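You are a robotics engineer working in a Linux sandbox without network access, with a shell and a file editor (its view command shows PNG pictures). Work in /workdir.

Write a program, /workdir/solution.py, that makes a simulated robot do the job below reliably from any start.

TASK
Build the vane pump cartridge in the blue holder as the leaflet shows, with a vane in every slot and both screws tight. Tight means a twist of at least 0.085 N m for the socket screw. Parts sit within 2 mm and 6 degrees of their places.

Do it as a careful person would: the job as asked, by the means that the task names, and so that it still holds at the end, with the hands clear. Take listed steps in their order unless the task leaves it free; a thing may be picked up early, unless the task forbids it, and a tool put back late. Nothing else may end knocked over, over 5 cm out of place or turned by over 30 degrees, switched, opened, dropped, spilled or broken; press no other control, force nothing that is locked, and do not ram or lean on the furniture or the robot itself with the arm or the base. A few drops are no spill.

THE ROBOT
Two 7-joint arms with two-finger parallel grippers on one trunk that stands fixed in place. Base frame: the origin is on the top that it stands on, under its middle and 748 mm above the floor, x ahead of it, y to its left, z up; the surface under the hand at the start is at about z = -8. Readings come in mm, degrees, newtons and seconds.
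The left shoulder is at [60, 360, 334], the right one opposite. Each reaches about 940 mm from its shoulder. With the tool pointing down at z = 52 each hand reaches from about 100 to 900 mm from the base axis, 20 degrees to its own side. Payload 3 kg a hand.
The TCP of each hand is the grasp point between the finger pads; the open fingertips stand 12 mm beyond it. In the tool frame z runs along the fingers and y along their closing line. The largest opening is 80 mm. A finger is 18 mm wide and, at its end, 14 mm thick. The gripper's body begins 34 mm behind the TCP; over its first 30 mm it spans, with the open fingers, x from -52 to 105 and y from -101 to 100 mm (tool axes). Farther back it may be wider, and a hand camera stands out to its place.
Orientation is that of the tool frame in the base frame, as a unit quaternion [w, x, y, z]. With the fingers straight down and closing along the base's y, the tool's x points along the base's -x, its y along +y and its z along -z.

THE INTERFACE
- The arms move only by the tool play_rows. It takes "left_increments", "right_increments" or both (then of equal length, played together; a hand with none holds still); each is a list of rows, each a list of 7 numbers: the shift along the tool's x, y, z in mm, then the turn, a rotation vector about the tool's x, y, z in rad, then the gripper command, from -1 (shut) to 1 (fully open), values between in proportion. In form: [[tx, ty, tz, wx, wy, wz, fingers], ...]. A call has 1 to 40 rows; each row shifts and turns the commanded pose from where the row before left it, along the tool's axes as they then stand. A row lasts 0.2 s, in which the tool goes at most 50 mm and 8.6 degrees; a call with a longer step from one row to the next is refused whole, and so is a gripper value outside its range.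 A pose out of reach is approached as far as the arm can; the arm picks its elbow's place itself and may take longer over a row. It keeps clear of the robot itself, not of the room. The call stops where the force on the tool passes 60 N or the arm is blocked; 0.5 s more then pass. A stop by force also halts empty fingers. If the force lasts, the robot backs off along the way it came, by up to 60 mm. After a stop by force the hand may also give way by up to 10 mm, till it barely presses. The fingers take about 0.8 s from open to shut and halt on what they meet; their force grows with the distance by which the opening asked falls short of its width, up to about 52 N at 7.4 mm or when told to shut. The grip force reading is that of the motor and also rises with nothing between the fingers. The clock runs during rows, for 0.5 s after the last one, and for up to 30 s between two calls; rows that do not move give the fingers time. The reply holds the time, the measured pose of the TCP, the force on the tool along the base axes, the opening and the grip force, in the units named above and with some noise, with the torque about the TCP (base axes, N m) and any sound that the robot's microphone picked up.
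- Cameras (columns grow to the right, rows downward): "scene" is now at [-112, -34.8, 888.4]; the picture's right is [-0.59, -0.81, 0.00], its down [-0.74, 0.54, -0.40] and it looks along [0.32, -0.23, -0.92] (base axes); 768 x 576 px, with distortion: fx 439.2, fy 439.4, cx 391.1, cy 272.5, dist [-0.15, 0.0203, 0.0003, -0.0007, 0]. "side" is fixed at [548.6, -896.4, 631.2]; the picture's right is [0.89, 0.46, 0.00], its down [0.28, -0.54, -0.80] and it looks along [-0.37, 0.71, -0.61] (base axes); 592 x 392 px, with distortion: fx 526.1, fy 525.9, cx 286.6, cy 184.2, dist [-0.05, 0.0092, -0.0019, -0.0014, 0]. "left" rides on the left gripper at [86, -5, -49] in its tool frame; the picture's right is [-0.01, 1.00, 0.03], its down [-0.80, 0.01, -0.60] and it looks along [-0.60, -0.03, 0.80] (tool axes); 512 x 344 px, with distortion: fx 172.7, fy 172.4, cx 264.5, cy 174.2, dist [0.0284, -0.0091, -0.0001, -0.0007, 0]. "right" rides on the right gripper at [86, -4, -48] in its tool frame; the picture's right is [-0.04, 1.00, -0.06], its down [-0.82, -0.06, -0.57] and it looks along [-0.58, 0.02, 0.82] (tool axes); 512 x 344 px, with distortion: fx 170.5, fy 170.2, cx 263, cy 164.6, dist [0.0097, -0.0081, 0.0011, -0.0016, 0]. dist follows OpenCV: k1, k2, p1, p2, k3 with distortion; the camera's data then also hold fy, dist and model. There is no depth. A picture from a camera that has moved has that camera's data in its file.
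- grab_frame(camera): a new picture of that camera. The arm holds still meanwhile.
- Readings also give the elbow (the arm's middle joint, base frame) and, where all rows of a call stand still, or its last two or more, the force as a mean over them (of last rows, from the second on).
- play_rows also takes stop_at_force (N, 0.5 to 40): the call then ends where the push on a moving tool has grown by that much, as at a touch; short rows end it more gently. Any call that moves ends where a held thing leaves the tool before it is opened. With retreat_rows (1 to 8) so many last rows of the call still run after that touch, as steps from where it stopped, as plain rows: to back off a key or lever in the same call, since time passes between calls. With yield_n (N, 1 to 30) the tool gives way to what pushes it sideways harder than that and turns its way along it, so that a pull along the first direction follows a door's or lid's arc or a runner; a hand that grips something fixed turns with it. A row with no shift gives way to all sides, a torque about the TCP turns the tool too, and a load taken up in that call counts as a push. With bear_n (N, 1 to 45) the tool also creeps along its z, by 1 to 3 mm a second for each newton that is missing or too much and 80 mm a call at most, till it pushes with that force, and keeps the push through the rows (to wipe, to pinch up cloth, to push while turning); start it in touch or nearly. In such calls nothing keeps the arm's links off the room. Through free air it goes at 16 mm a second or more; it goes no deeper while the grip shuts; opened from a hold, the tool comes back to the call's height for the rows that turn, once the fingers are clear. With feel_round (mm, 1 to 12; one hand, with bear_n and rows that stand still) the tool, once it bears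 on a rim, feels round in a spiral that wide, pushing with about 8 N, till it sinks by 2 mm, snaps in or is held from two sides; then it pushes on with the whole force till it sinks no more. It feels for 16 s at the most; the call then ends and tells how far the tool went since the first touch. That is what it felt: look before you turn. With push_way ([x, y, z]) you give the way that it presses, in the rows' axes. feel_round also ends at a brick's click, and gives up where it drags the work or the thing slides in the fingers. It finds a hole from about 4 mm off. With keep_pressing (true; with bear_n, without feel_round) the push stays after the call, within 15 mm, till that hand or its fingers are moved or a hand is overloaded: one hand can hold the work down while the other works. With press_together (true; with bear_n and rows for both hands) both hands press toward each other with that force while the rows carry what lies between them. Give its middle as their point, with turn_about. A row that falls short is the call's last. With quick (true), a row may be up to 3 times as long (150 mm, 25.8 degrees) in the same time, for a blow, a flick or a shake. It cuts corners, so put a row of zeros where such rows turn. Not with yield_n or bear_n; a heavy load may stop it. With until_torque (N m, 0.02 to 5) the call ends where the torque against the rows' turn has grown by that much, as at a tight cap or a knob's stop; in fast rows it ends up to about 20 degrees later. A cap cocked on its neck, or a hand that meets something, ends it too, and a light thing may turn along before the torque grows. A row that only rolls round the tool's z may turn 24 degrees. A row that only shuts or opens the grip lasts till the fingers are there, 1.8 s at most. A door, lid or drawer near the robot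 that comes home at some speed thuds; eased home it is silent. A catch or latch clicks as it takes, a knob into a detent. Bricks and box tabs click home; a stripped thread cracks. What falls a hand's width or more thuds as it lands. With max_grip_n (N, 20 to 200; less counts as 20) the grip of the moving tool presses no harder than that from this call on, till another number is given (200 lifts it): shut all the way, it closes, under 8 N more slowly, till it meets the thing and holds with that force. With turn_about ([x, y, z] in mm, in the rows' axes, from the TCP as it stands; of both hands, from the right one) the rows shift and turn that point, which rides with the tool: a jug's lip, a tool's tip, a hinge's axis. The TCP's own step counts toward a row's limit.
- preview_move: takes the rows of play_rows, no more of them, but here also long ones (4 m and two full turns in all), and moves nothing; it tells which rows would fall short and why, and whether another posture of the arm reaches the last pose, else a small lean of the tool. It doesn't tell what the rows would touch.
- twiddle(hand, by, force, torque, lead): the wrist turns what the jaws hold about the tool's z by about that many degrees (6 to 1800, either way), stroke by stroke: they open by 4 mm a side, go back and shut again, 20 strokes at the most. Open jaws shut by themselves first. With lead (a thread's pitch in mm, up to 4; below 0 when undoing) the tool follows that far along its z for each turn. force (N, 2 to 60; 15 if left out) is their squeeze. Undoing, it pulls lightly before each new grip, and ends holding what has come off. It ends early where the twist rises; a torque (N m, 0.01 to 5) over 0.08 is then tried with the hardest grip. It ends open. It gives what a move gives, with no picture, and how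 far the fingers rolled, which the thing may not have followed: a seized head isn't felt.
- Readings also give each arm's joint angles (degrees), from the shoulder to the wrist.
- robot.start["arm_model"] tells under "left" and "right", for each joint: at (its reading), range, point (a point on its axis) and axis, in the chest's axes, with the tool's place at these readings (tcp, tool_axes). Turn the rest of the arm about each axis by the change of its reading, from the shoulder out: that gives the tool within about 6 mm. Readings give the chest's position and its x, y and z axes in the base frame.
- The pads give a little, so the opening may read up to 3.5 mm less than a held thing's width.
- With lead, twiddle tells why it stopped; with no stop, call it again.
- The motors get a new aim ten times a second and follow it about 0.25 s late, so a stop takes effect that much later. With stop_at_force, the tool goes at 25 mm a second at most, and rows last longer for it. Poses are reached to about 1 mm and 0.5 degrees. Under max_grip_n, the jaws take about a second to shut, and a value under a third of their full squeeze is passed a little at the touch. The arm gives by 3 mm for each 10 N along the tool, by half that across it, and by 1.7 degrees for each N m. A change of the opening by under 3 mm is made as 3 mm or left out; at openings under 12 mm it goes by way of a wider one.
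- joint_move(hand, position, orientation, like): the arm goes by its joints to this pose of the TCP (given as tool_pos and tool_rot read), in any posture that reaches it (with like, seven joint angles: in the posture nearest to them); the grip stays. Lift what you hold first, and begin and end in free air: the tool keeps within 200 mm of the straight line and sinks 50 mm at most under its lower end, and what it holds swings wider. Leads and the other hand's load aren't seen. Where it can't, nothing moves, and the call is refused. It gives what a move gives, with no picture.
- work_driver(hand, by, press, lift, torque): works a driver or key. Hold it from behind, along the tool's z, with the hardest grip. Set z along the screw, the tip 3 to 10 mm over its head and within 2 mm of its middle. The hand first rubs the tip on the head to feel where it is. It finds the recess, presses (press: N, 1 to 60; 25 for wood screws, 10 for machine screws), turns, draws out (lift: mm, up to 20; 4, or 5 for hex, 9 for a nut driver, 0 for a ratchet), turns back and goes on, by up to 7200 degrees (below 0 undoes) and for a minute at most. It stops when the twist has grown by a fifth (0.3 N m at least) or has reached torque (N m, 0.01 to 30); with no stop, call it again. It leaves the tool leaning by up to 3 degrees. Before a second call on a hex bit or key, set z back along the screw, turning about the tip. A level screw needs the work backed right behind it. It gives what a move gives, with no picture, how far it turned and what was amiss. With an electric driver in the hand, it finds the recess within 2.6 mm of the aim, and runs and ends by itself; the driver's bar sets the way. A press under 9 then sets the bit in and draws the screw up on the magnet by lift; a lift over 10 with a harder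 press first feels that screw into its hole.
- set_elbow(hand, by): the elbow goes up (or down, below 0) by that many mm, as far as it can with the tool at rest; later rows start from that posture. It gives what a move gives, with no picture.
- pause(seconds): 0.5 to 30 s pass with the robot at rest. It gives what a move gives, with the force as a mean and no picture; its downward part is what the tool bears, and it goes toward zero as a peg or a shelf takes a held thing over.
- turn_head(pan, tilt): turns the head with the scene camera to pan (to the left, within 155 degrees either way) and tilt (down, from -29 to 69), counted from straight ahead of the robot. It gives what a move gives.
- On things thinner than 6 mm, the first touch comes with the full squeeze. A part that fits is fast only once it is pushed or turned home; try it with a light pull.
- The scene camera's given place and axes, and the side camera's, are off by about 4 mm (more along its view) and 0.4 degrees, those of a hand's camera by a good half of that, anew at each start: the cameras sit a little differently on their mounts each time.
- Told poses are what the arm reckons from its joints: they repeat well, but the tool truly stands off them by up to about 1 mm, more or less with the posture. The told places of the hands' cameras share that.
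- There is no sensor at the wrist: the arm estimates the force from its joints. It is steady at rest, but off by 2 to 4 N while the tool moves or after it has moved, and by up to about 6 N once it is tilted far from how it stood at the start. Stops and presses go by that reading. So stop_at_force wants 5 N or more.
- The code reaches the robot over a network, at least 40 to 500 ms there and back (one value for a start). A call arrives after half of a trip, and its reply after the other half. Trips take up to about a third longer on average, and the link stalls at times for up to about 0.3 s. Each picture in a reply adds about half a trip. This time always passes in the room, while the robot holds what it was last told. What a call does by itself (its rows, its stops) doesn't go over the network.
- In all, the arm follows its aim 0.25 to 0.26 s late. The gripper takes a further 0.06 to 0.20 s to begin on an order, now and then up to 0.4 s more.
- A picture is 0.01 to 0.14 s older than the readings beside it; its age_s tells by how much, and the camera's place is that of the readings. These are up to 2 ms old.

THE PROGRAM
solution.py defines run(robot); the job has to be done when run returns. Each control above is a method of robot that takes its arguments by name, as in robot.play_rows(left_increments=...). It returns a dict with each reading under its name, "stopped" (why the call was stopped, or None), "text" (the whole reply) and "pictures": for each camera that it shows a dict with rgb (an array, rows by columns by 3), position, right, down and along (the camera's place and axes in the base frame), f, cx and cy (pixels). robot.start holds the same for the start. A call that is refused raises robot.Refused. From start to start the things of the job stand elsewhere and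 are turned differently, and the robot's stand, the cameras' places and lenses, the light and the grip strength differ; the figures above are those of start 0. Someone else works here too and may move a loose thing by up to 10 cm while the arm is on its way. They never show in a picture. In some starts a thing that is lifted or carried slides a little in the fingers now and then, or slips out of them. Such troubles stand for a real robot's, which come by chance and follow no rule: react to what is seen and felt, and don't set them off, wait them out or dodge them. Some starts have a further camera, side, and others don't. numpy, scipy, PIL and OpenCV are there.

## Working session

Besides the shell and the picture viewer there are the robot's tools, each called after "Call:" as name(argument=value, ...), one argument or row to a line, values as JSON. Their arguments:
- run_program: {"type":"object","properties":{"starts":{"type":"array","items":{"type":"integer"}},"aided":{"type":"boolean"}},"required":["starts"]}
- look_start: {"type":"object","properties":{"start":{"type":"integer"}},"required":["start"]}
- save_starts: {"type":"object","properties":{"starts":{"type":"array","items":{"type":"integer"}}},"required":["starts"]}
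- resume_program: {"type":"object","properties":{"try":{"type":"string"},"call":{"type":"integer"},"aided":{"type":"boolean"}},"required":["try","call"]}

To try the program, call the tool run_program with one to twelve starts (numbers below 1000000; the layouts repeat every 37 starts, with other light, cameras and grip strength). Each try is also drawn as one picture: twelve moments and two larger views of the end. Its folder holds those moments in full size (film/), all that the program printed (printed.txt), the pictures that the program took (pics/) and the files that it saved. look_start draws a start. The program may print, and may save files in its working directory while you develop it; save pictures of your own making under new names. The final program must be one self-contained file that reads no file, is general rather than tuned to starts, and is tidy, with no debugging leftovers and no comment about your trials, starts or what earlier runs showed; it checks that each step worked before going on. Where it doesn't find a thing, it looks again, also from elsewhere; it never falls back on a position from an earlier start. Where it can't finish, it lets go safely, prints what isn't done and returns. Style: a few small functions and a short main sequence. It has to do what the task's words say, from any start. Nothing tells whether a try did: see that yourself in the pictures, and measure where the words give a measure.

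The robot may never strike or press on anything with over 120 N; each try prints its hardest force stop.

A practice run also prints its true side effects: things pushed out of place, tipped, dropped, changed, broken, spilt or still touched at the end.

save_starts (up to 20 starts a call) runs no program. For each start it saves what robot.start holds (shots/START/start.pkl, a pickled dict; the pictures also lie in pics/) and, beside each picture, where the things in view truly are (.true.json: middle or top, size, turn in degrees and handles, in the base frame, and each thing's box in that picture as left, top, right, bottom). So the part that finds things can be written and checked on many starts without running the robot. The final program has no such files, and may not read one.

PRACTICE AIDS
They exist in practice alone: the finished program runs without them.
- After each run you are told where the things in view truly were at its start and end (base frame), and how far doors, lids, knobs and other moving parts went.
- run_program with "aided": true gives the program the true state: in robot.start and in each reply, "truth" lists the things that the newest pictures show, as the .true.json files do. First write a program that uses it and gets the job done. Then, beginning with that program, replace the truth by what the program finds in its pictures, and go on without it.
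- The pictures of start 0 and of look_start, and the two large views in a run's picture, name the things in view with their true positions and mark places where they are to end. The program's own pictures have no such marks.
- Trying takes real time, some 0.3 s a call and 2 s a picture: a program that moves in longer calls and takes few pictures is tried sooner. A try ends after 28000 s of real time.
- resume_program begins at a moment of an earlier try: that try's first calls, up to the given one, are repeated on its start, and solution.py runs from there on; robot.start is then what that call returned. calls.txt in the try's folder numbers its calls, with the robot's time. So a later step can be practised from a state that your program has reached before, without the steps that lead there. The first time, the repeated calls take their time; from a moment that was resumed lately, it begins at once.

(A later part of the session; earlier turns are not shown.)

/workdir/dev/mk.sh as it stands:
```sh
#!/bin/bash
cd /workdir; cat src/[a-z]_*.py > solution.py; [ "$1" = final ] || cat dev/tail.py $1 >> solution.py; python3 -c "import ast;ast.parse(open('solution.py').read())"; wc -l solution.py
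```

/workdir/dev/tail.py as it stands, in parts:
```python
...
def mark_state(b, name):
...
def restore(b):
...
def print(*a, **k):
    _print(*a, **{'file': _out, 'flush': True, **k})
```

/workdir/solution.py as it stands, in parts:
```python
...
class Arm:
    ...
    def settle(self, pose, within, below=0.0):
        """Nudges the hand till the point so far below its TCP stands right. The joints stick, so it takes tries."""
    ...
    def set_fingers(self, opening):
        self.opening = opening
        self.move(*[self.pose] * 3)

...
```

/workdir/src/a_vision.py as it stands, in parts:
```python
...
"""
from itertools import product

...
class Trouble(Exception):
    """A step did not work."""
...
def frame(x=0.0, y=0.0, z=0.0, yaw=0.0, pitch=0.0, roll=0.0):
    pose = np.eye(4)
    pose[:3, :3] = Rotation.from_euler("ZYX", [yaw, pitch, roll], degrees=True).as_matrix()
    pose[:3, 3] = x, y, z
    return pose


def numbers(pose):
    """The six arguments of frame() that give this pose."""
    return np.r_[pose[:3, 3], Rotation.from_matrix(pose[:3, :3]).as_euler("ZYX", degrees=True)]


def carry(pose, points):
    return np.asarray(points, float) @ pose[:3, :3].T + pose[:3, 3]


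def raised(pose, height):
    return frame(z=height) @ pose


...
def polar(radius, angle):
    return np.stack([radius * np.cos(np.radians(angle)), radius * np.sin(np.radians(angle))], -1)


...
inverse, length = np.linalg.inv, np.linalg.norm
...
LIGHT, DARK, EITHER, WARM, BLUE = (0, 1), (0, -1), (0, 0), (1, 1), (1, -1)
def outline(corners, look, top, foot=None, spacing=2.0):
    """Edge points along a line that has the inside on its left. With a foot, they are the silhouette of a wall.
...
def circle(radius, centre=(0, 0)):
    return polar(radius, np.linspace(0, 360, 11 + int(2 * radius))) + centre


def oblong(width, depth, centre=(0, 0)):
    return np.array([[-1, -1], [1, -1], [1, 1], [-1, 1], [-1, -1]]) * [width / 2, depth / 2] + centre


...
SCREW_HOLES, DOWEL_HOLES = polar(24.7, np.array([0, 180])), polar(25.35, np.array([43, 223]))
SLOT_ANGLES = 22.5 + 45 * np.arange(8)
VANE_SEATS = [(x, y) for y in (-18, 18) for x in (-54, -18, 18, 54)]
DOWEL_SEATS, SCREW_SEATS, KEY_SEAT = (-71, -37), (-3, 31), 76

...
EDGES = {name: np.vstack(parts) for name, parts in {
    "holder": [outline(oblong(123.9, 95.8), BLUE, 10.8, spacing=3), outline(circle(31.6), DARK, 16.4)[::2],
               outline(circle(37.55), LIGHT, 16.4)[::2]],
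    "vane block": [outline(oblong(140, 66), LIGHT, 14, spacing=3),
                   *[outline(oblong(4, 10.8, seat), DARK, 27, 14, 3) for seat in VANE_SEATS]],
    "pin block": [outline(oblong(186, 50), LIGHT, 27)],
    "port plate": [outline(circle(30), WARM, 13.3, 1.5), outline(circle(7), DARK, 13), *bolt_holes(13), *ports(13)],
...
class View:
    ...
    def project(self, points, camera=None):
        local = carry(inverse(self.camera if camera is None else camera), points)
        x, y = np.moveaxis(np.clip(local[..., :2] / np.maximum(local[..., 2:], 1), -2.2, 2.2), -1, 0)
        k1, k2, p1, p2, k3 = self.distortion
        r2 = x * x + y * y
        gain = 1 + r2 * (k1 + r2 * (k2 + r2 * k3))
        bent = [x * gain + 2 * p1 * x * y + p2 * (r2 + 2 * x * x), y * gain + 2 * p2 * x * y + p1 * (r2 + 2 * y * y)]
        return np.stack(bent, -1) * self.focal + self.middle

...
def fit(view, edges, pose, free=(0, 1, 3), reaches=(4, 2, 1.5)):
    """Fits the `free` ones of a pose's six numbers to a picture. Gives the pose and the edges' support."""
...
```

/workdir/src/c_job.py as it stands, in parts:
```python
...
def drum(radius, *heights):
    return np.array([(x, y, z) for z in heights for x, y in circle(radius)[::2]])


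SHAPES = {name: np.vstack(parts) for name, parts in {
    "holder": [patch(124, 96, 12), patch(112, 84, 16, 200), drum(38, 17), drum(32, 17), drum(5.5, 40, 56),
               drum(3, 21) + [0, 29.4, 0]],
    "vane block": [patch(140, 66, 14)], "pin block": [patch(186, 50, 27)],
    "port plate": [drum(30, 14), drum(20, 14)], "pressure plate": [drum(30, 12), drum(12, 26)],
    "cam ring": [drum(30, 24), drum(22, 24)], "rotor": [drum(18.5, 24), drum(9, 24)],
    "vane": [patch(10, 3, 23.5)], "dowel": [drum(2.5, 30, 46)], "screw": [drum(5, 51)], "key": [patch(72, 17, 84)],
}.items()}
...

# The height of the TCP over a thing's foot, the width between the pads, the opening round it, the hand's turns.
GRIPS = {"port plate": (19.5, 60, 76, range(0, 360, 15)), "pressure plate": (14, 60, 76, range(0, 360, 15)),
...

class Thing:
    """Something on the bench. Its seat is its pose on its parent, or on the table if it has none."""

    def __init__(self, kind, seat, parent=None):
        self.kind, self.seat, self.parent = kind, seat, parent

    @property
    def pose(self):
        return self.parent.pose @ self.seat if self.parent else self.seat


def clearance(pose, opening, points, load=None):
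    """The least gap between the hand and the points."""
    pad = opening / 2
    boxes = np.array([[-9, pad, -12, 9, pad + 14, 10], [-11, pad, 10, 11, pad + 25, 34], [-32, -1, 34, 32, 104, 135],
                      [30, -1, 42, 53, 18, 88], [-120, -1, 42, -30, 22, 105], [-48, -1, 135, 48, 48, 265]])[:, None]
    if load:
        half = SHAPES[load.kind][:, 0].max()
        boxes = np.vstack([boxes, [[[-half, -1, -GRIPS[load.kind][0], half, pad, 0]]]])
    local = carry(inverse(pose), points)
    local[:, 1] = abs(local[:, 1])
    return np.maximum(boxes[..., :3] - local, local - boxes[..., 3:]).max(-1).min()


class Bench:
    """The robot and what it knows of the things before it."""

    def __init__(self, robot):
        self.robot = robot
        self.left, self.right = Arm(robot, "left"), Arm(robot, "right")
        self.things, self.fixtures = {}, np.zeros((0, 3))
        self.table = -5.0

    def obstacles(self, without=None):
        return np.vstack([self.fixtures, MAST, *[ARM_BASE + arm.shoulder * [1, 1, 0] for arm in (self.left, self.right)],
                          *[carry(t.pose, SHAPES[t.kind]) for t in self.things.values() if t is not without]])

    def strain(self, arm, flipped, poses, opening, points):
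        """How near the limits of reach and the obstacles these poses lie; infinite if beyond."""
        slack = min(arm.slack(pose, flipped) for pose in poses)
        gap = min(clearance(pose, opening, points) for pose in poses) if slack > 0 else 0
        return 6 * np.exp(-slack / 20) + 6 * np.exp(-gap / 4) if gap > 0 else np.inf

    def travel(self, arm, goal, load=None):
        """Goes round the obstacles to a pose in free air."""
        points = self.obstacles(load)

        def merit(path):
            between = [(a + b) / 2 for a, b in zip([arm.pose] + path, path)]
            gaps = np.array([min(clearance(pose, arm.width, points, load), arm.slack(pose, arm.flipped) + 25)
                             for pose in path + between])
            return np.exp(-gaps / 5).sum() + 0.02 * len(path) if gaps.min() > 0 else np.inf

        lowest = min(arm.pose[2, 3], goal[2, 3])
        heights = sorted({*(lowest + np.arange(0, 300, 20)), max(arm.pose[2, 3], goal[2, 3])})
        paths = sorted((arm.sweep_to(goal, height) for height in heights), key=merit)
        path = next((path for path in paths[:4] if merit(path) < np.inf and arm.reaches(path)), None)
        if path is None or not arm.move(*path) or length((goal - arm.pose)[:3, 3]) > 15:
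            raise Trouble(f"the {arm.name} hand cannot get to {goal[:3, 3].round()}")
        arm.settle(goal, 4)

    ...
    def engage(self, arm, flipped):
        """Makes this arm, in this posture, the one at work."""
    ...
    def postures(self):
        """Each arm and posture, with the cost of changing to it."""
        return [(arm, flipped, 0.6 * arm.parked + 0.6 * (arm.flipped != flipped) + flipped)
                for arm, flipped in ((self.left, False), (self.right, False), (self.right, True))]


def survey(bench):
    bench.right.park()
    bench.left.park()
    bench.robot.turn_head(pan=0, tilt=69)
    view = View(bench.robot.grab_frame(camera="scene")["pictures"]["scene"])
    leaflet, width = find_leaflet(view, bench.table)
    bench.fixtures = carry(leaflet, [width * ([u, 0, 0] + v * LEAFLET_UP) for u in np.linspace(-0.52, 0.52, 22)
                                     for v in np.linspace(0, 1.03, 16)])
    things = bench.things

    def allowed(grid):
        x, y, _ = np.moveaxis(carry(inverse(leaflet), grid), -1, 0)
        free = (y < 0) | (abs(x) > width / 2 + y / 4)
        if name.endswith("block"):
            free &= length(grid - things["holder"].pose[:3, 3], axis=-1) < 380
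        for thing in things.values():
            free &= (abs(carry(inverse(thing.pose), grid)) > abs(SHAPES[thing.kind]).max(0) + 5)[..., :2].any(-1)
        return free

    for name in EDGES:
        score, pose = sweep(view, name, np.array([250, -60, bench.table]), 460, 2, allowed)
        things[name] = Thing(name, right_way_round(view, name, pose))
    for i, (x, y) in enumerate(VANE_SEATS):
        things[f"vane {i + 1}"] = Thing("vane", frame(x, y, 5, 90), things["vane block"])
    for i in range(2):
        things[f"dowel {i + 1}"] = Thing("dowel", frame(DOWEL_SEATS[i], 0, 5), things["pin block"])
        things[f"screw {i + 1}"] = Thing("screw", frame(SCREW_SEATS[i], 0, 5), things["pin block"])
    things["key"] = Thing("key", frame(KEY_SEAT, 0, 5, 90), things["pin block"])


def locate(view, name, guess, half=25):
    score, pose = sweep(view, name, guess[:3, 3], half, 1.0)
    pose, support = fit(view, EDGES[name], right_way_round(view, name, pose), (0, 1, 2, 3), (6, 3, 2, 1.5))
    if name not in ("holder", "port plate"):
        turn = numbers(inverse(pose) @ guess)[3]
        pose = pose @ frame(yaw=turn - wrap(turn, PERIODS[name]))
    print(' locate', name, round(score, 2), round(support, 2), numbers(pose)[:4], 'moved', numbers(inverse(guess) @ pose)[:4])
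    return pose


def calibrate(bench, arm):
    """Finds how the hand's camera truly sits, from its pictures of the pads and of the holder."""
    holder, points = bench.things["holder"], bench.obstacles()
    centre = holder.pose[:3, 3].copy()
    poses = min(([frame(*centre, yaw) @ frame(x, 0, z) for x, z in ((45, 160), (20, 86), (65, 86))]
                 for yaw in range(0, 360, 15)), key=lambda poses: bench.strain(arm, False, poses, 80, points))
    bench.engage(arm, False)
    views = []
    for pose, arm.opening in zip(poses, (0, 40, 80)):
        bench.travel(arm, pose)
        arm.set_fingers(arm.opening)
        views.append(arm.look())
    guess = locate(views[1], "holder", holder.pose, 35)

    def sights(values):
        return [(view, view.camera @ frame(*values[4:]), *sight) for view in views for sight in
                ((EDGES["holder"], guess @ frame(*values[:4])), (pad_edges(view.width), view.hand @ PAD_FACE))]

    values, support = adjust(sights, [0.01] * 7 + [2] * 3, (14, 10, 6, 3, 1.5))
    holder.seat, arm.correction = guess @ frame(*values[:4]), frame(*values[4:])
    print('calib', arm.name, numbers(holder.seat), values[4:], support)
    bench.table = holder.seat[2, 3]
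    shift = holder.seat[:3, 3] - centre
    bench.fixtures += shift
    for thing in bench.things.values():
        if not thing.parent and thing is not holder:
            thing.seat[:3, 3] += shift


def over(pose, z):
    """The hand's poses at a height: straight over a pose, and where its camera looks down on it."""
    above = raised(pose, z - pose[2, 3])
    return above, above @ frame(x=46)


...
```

View /workdir/out/m.png

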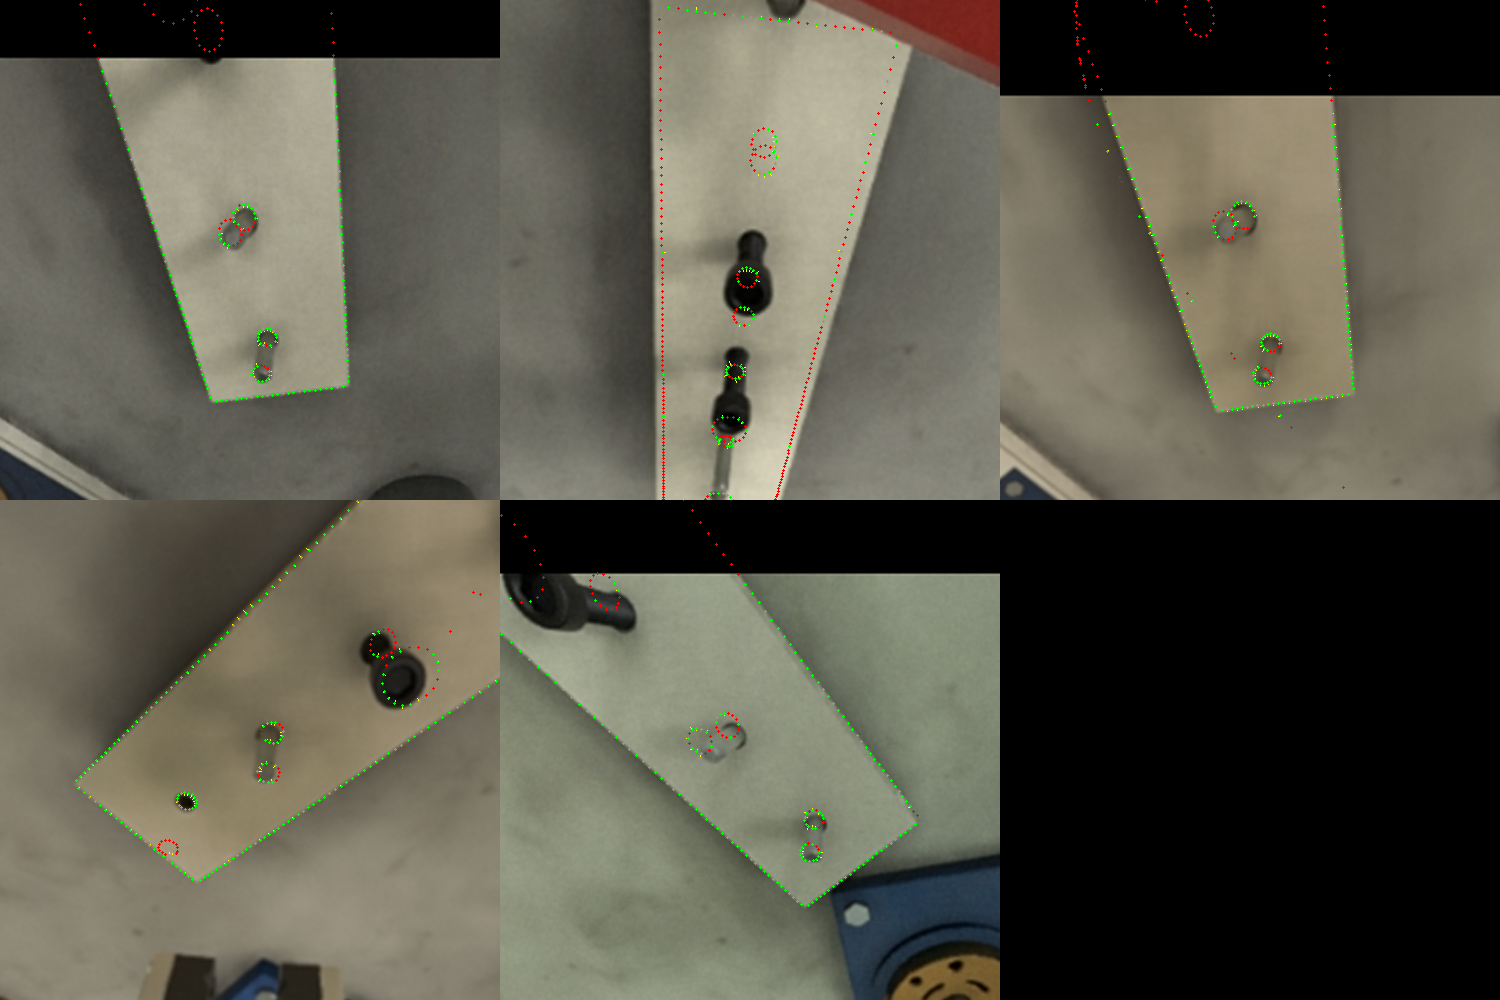

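```bash
cd /workdir && python3 - <<'E'
s=open('src/a_vision.py').read()
s=s.replace("(-71, -37), (-3, 31), 76","(-72, -38), (-4, 30), 76")
s=s.replace('''    "pin block": [outline(oblong(186, 50), LIGHT, 27)],''','''    "pin block": [outline(oblong(186, 50), LIGHT, 27, spacing=3),
                  *[outline(circle(3.1, (x, 0)), DARK, 27)[::2] for x in (*DOWEL_SEATS, *SCREW_SEATS, KEY_SEAT)]],''')
s=s.replace('''        x, y = np.moveaxis(np.clip(local[..., :2] / np.maximum(local[..., 2:], 1), -2.2, 2.2), -1, 0)
        k1, k2, p1, p2, k3 = self.distortion
        r2 = x * x + y * y
''','''        x, y = np.moveaxis(np.clip(local[..., :2] / np.maximum(local[..., 2:], 1), -5, 5), -1, 0)
        k1, k2, p1, p2, k3 = self.distortion
        r2 = np.minimum(x * x + y * y, 3)
''')
s=s.replace("from itertools import product","from collections import namedtuple\nfrom itertools import product")
open('src/a_vision.py','w').write(s)
s=open('src/c_job.py').read()
a=s.index("def survey")
open('src/c_bench.py','w').write(s[:a].rstrip()+"\n")
b=s.index("def over")
open('src/d_find.py','w').write("\n\n# ---------------------------------------------------------------- finding things\n\n"+s[a:b].rstrip()+"\n")
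s=open('src/c_bench.py').read()
a=s.index("# The height of the TCP");b=s.index("class Thing")
s=s[:a]+'''# How a part is handled. grip: the TCP's height over its foot; width: between the pads; room: how much wider they open;
# turn: the step between the hand's possible turns on it; symmetry: the step between its own possible turns;
# rims: the heights over its seat where it meets an edge; release: the height over its seat where it is let go.
Handling = namedtuple("Handling", "grip width room turn symmetry rims release")
HANDLING = {"port plate": Handling(19, 60, 12, 15, 360, (44, 11), 0),
            "dowel": Handling(42, 5, 11, 15, 15, (14,), 0),
            "rotor": Handling(20, 36.8, 10, 45, 90, (30,), 0),
            "cam ring": Handling(18, 60, 12, 15, 180, (32,), 0),
            "vane": Handling(27, 3, 11, 180, 180, (24,), 18.5),
            "pressure plate": Handling(14, 60, 12, 15, 180, (8,), 0),
            "screw": Handling(51, 10, 11, 15, 15, (45,), 9),
            "key": Handling(76, 17, 14, 180, 360, (22,), 0)}


'''+s[b:]
a=s.index("def clearance");b=s.index("class Bench")
s=s[:a]+'''def hand_boxes(narrow, wide, load=None):
    """Boxes round one half of the hand, as lowest and highest x, y, z, and round the points of its load."""
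    near, far = narrow / 2, wide / 2
    boxes = [[-9, near, -12, 9, far + 14, 10], [-11, near, 10, 11, far + 25, 34], [-32, -1, 34, 32, 104, 135],
             [30, -1, 42, 53, 18, 88], [-120, -1, 42, -30, 22, 105], [-48, -1, 135, 48, 48, 265]]
    return np.array(boxes if load is None else boxes + [[*load.min(0), *load.max(0)]])[:, None]


def clearance(pose, boxes, points):
    """The least gap between the hand and the points."""
    local = carry(inverse(pose), points)
    local[:, 1] = abs(local[:, 1])
    local = local[(local[:, 1] < 150) & (abs(local[:, 0]) < 170)]
    return np.maximum(boxes[..., :3] - local, local - boxes[..., 3:]).max(-1).min(initial=50)


'''+s[b:]
s=s.replace("poses, opening, points):","poses, boxes, points):").replace("clearance(pose, opening, points) for","clearance(pose, boxes, points) for")
s=s.replace('''    def travel(self, arm, goal, load=None):''','''    def travel(self, arm, goal):''')
s=s.replace('''        points = self.obstacles(load)
''','''        load = self.held_by(arm)
        points = self.obstacles(load)
        boxes = (hand_boxes(arm.width, arm.width, carry(load.seat, np.vstack([SHAPES[load.kind], SHAPES[load.kind] * [1, 1, 0]]))) if load
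                 else hand_boxes(*sorted((arm.width, arm.opening))))
''').replace("clearance(pose, arm.width, points, load)","clearance(pose, boxes, points)")
s=s.replace("np.exp(-gaps / 5).sum() + 0.02 * len(path)","np.exp(-gaps / 4).max() + np.exp(-gaps / 4).mean() + 1e-3 * max(pose[2, 3] for pose in path[:-1] + [goal]) + 1e-3 * len(path)")
s=s.replace('''    def strain(''','''    def held_by(self, arm):
        return next((thing for thing in self.things.values() if thing.parent is arm), None)

    def strain(''')
s=s.replace("not arm.move(*path) or","not arm.move(*path, step=30 if load else 48) or")
s=s.replace('''"dowel": [drum(2.5, 30, 46)]''','''"dowel": [drum(2.5, 30, 46)]''').replace("drum(3, 21)","drum(3, 23)")
open('src/c_bench.py','w').write(s)
s=open('src/d_find.py').read()
s=s.replace("poses, 80, points","poses, hand_boxes(0, 80), points")
s=s.replace("(0, 1, 2, 3), (6, 3, 2, 1.5))","(0, 1, 2, 3) if name == 'holder' else (0, 1, 3), (5, 3, 2, 1.5))")
open('src/d_find.py','w').write(s)
E
rm src/c_job.py; cat > src/e_job.py <<'E'


# ---------------------------------------------------------------- moving parts

Move = namedtuple("Move", "cost arm flips grip seat")


def at_height(pose, z):
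    return raised(pose, z - pose[2, 3])


def pick_poses(thing, grip):
    """Where the hand looks down on a thing, stands over it, and grasps it."""
    grasp = thing.pose @ grip
    above = at_height(grasp, carry(thing.pose, SHAPES[thing.kind])[:, 2].max() + 32)
    return [above @ frame(x=46), above, grasp]


def place_poses(bench, thing, goal, grip):
    """Where the hand looks down on a thing's goal, stands over it, and lets go."""
    how = HANDLING[thing.kind]
    above = at_height(goal, max(bench.table + 60, goal[2, 3] + how.rims[0] + 20 * (thing.kind == "screw")) + 12) @ grip
    return [above @ frame(x=46), above, raised(goal, how.release) @ grip]


def plan(bench, thing, parent, seats):
    """Chooses the arm, its postures, the grip and the seat with which a thing is moved most easily."""
    how, points, known = HANDLING[thing.kind], bench.obstacles(thing), {}
    boxes = hand_boxes(how.width, how.width + how.room)

    def strain(arm, flipped, poses):
        key = arm, flipped, (poses[-1].round(2) + 0.0).tobytes()
        if key not in known:
            known[key] = flipped + bench.strain(arm, flipped, poses, boxes, points)
        return known[key]

    moves = []
    for turn, (arm, flipped, change) in product(range(0, 360, how.turn), bench.postures()):
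        grip = frame(z=how.grip, yaw=turn)
        cost = change + strain(arm, flipped, pick_poses(thing, grip))
        if cost == np.inf:
            continue
        for seat, spin, then in product(seats, range(0, 360, how.symmetry), {False, arm is bench.right}):
            seat = seat @ frame(yaw=spin)
            more = 2 * (then != flipped) + strain(arm, then, place_poses(bench, thing, parent.pose @ seat, grip))
            moves.append(Move(cost + more, arm, (flipped, then), grip, seat))
    best = min(moves, key=lambda move: move.cost, default=None)
    if best is None or best.cost == np.inf:
        raise Trouble(f"no hand can move the {thing.kind}")
    print('plan', thing.kind, round(best.cost, 2), best.arm.name, best.flips, numbers(best.grip)[3:5])
    return best


def look_and_plan(bench, thing, parent, seats):
    """Looks at a thing from where it is to be picked, till the plan and what is seen agree."""
    how = HANDLING[thing.kind]
    for _ in range(4):
        move, before = plan(bench, thing, parent, seats), thing.pose
        bench.engage(move.arm, move.flips[0])
        move.arm.opening = how.width + how.room
        bench.travel(move.arm, pick_poses(thing, move.grip)[0])
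        root = thing.parent or thing
        root.seat = locate(move.arm.look(), root.kind, root.pose, 40)
        change = numbers(inverse(before) @ thing.pose)
        if length(change[:2]) < 8 and abs(change[3]) < 8:
            return move
    raise Trouble(f"the {thing.kind} is seen in a new place each time")


def pick(bench, thing, move):
    arm, how = move.arm, HANDLING[thing.kind]
    _, above, grasp = pick_poses(thing, move.grip)
    arm.move(above, raised(above, -14))
    arm.settle(raised(above, -14), 1.5)
    if not arm.move(grasp, stop_at_force=10) and arm.pose[2, 3] > grasp[2, 3] + 2:
        raise Trouble(f"the fingers met something on the way down to the {thing.kind}")
    arm.settle(grasp, 0.8)
    arm.set_fingers(0)
    print(' grasp', arm.width, numbers(inverse(grasp) @ arm.pose), arm.force)
    if abs(arm.width + 0.6 - how.width) > 1.5:
        raise Trouble(f"the fingers closed to {arm.width} mm on the {thing.kind}")
    thing.parent, thing.seat = arm, frame(*numbers(inverse(arm.pose) @ thing.pose)[:4] * [1, 0, 1, 1])
    arm.move(raised(above, 4), step=12)


def lower(arm, home, how, depth):
    """Lowers the held part past its rims, to `depth` over its seat. Tells whether it got there."""
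    for rim, target in zip(how.rims, [*np.add(how.rims[1:], 2), depth - 1]):
        if arm.move(raised(home, rim + 2), step=4, stop_at_force=8):
            arm.settle(raised(home, rim + 2), 0.3, how.grip)
        print(' rim', numbers(inverse(home) @ arm.pose), arm.force)
        arm.move(raised(home, target), step=3, stop_at_force=8)
        print(' down', numbers(inverse(home) @ arm.pose), arm.force)
        if arm.pose[2, 3] - home[2, 3] > rim - 1.5:
            arm.move(*[arm.pose] * 3, bear_n=9, feel_round=3)
            print(' felt', numbers(inverse(home) @ arm.pose), arm.force)
            arm.move(at_height(arm.pose, home[2, 3] + target), step=3, stop_at_force=8)
    return arm.pose[2, 3] - home[2, 3] < depth + 1.5


def place(bench, thing, parent, move):
    arm, how = move.arm, HANDLING[thing.kind]
    bench.engage(arm, move.flips[1])
    bench.travel(arm, place_poses(bench, thing, parent.pose @ move.seat, move.grip)[0])
    view = arm.look()
    in_hand(bench, thing)
    for mark in [parent] if thing.kind == "key" else [bench.things["holder"]] + [parent] * (thing.kind != "cam ring"):
        refresh(view, mark)
    home = parent.pose @ move.seat @ inverse(thing.seat)
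    look, above, _ = place_poses(bench, thing, parent.pose @ move.seat, inverse(thing.seat))
    arm.move(above)
    seated = lower(arm, home, how, how.release + (thing.kind == "vane"))
    if thing.kind == "dowel":
        for force in (15, 30, 45, 45):
            arm.move(*[arm.pose] * 6, bear_n=force)
            print(' press', force, numbers(inverse(home) @ arm.pose), arm.force)
            if arm.pose[2, 3] < home[2, 3] + 0.7:
                break
    arm.set_fingers(max(13, how.width + 8))
    thing.parent, thing.seat = parent, move.seat
    arm.move(above, look, step=20)
    view = arm.look()
    refresh(view, thing if thing.kind in EDGES else parent)
    print(' seated', seated)


def refresh(view, thing):
    pose, support = fit(view, EDGES[thing.kind], thing.pose, reaches=(3, 2, 1.5))
    print(' mark', thing.kind, round(support, 2), numbers(inverse(thing.pose) @ pose)[:4])
    thing.seat = inverse(thing.parent.pose) @ pose if thing.parent else pose


def transfer(bench, name, parent, seats):
    thing, parent = bench.things[name], bench.things[parent]
    if thing.parent is parent:
        return
    seats = [s for s in seats if all(length((t.seat - s)[:3, 3]) > 3 for t in bench.things.values() if t.parent is parent and t.kind == thing.kind)]
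    move = look_and_plan(bench, thing, parent, seats)
    pick(bench, thing, move)
    place(bench, thing, parent, move)
    mark_state(bench, name)


def run(robot):
    bench = Bench(robot)
    if not restore(bench):
        survey(bench)
        calibrate(bench, bench.left)
        calibrate(bench, bench.right)
    transfer(bench, "port plate", "holder", [frame(z=12)])
    for i in range(2):
        transfer(bench, f"dowel {i + 1}", "port plate", [frame(*hole) for hole in DOWEL_HOLES])
    transfer(bench, "rotor", "holder", [frame(z=26)])
    transfer(bench, "cam ring", "port plate", [frame(z=14)])
    for i in range(8):
        transfer(bench, f"vane {i + 1}", "rotor", [frame(*polar(14.2, a), 0, a) for a in SLOT_ANGLES])
    transfer(bench, "pressure plate", "cam ring", [frame(z=24)])
    for i in range(2):
        transfer(bench, f"screw {i + 1}", "pressure plate", [frame(*hole, -33) for hole in SCREW_HOLES])
E
cat >> dev/tail.py <<'E'
def in_hand(b, thing):
    r = b.robot
    if r.truth:
        c = carry(thing.pose, [0, 0, SHAPES[thing.kind][:, 2].max() / 2]); key = thing.kind.split()[0]
        t = min([t for t in r.truth if key in t['name']] or [None], key=lambda t: t and length(t['centre'] - c))
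        if t: print(' INHAND', (np.array(t['centre']) - c) @ thing.parent.pose[:3, :3], t['tilt'])
E
cat > dev/sum.sh <<'E'
#!/bin/bash
for d in /workdir/runs/$(printf %03d $1)_*; do echo $d; grep -E "${2:-plan|TRUE|felt|Trouble|Error|INHAND|seated False}" $d/out.txt | sed -E 's/ +/ /g;s/([0-9]\.[0-9])[0-9]+/\1/g;s/\(False, False\)//' | cut -c1-100 | tr '\n' '|' | sed -E 's/\|(#[0-9]+)*plan/\n/g'; echo; grep "'stopped'" $d/log.txt | grep -v "the force on\|it sank" | sed -E "s/^([0-9]+) .*'stopped': ([^;]*).*/\1 \2/" | cut -c1-120 | head -5; done
E
chmod +x dev/sum.sh; dev/mk.sh; python3 -m pyflakes solution.py 2>&1 | head -5
```

```text
841 solution.py
python3.13: No module named pyflakes
```

Call:
run_program(
  starts=[16,56],
  aided=true,
)

```text
start 16: the program ran to its end; ended at 284 s after 169 calls; force stops 0; side effects: none; picture: runs/017_start16/film.png
truly, at the start (base frame, mm): notched port plate middle [457.0, -27.0, -1.0], turned 28.0 degrees; slotted rotor middle [170.0, 82.0, 4.0], turned 42.0 degrees; cam ring middle [213.0, -34.0, 4.0], turned 80.0 degrees; hubbed pressure plate middle [374.0, 146.0, 5.0], turned 67.0 degrees; vane middle [256.0, -223.0, 9.0], turned 157.0 degrees; vane middle [242.0, -256.0, 9.0], turned 157.0 degrees; vane middle [228.0, -290.0, 9.0], turned 157.0 degrees; vane middle [213.0, -323.0, 9.0], turned 157.0 degrees; vane middle [289.0, -237.0, 9.0], turned 157.0 degrees; vane middle [275.0, -271.0, 9.0], turned 157.0 degrees; vane middle [261.0, -304.0, 9.0], turned 157.0 degrees; vane middle [247.0, -337.0, 9.0], turned 157.0 degrees; dowel pin middle [407.0, -159.0, 20.0], turned -112.0 degrees; dowel pin middle [406.0, -193.0, 20.0], turned -105.0 degrees; socket screw middle [404.0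, -227.0, 23.0], turned 109.0 degrees; socket screw middle [403.0, -261.0, 23.0], turned -125.0 degrees
truly, at the end (base frame, mm): notched port plate middle [314.0, -42.0, 11.0], turned -83.0 degrees; slotted rotor middle [314.0, -42.0, 30.0], turned 96.0 degrees; cam ring middle [315.0, -43.0, 30.0], turned 96.0 degrees; hubbed pressure plate middle [374.0, 146.0, 5.0], turned 67.0 degrees; vane middle [256.0, -223.0, 9.0], turned 157.0 degrees; vane middle [242.0, -256.0, 9.0], turned 157.0 degrees; vane middle [228.0, -290.0, 9.0], turned 157.0 degrees; vane middle [213.0, -323.0, 9.0], turned 157.0 degrees; vane middle [289.0, -237.0, 9.0], turned 157.0 degrees; vane middle [275.0, -271.0, 9.0], turned 157.0 degrees; vane middle [261.0, -304.0, 9.0], turned 157.0 degrees; vane middle [247.0, -337.0, 9.0], turned 157.0 degrees; dowel pin middle [334.0, -59.0, 27.0], turned -89.0 degrees; dowel pin middle [296.0, -26.0, 28.0], turned -56.0 degrees; socket screw middle [404.0, -227.0, 23.0], turned 109.0 degrees; socket screw middle [403.0, -261.0, 23.0], turned -125.0 degrees

start 56: the program ran to its end; ended at 107 s after 82 calls; force stops 0; side effects: none; picture: runs/017_start56/film.png
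truly, at the start (base frame, mm): notched port plate middle [453.0, 110.0, -1.0], turned -114.0 degrees; slotted rotor middle [211.0, -45.0, 3.0], turned -156.0 degrees; cam ring middle [421.0, 27.0, 4.0], turned -109.0 degrees; hubbed pressure plate middle [245.0, 118.0, 5.0], turned -92.0 degrees; dowel pin middle [437.0, -113.0, 20.0], turned 45.0 degrees; dowel pin middle [426.0, -145.0, 20.0], turned 121.0 degrees; socket screw middle [414.0, -177.0, 22.0], turned 96.0 degrees; socket screw middle [403.0, -209.0, 22.0], turned -90.0 degrees; leaflet middle [656.0, 9.0, 135.0], turned -78.0 degrees; t-handle hex key middle [387.0, -252.0, 39.0], turned -20.0 degrees; marking blue bottle middle [784.0, -428.0, 73.0], turned -55.0 degrees; pin block middle [413.0, -181.0, 5.0], turned -110.0 degrees
truly, at the end (base frame, mm): notched port plate middle [304.0, 25.0, 11.0], turned -88.0 degrees; slotted rotor middle [211.0, -45.0, 3.0], turned -156.0 degrees; cam ring middle [421.0, 27.0, 4.0], turned -109.0 degrees; hubbed pressure plate middle [245.0, 118.0, 5.0], turned -92.0 degrees; vane middle [216.0, -122.0, 8.0], turned 160.0 degrees; vane middle [204.0, -156.0, 8.0], turned 160.0 degrees; vane middle [191.0, -190.0, 8.0], turned 160.0 degrees; vane middle [179.0, -224.0, 8.0], turned 160.0 degrees; vane middle [250.0, -135.0, 8.0], turned 160.0 degrees; vane middle [238.0, -168.0, 8.0], turned 160.0 degrees; dowel pin middle [426.0, -145.0, 20.0], turned 121.0 degrees; socket screw middle [414.0, -177.0, 22.0], turned 96.0 degrees; socket screw middle [403.0, -209.0, 22.0], turned -90.0 degrees; pin block middle [413.0, -181.0, 5.0], turned -110.0 degrees; t-handle hex key middle [387.0, -252.0, 39.0], turned -20.0 degrees; leaflet middle [656.0, 9.0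, 135.0], turned -78.0 degrees
```

```bash
cd /workdir; dev/sum.sh 17; grep press runs/017*/out.txt | grep -v plate | cut -c18-120
```

```text
/workdir/runs/017_start16
plan port plate 4.5 left  [30. 0.]
 port plate 4.6 left  [-45. 0.]|#50 INHAND [-0.7 -0.3 0.4] 0| TRUE [0.5 0.7] 0.0 0
 dowel 1.7 left  [15. 0.]
 dowel 1.7 left  [15. 0.]|#76 INHAND [-0.4 0.2 0.2] 1| seated False| TRUE [0.3 0.0] 0.0 2
 dowel 1.8 left  [15. 0.]|#98 INHAND [-0.8 -0.1 -0.1] 0| seated False| TRUE [ 0.7 -0.3] 1.0 3
 rotor 1.6 right  [45. 0.]|#120 INHAND [-0.9 -0.2 0.2] 0| seated False| TRUE [ 0.6 -0.2] 0.0 0
 cam ring 2.1 right  [60. 0.]|#138 INHAND [-1.8 0.2 1.6] 0| felt [-0.7 -0.0 0.4 -0.0 -0. 0. ] [-1.1 0.5 -2.2]| TRUE [ 1.3 -1.3 ] 0.0 0
 vane 7.6 left  [180. 0.]| raise Trouble(f"the fingers closed to {arm.width} mm on the {thing.kind}")|<run_path>.Trouble: the fingers closed to 0.0 mm on the vane|
/workdir/runs/017_start56
plan port plate 4.4 right  [135. 0.]|#43 INHAND [ 0.4 -0.0 -0.3] 0| TRUE [-0.4 0.3 ] 0.6 0
 dowel 1.5 right  [165. 0.]|#62 INHAND [ 0.0 -1.2 0.3] 0| seated False| TRUE [ 0.8 -0.0] 0.6 2
 dowel 1.5 right  [-135. 0.]
 dowel 1.5 right  [-135. 0.]| raise Trouble(f"the fingers closed to {arm.width} mm on the {thing.kind}")|<run_path>.Trouble: the fingers closed to 0.0 mm on the dowel|
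out.txt: press 15 [ 0.56 -0.22  8.1   0.34  0.05  0.1 ] [-2.2  1.9 13.9]
out.txt: press 30 [ 1.2  -0.2   0.1   0.34  0.05  0.1 ] [-2.8  7.  25.9]
out.txt: press 15 [ 0.85  0.07  8.2   0.    0.2  -0.1 ] [-5.3  2.4 14.2]
out.txt: press 30 [ 1.39 -0.2   0.6   0.    0.26 -0.  ] [-3.7  5.  24.6]
out.txt: press 15 [ 0.13 -0.35 12.    0.14  0.04  0.11] [-1.8 -4.2 16.8]
out.txt: press 30 [-0.03 -0.91  7.7   0.03  0.11 -0.04] [-3.1 -3.3 30.2]
out.txt: press 45 [ 0.53 -1.07 -2.2   0.14  0.04  0.11] [-6.7 -7.1 37.8]
```

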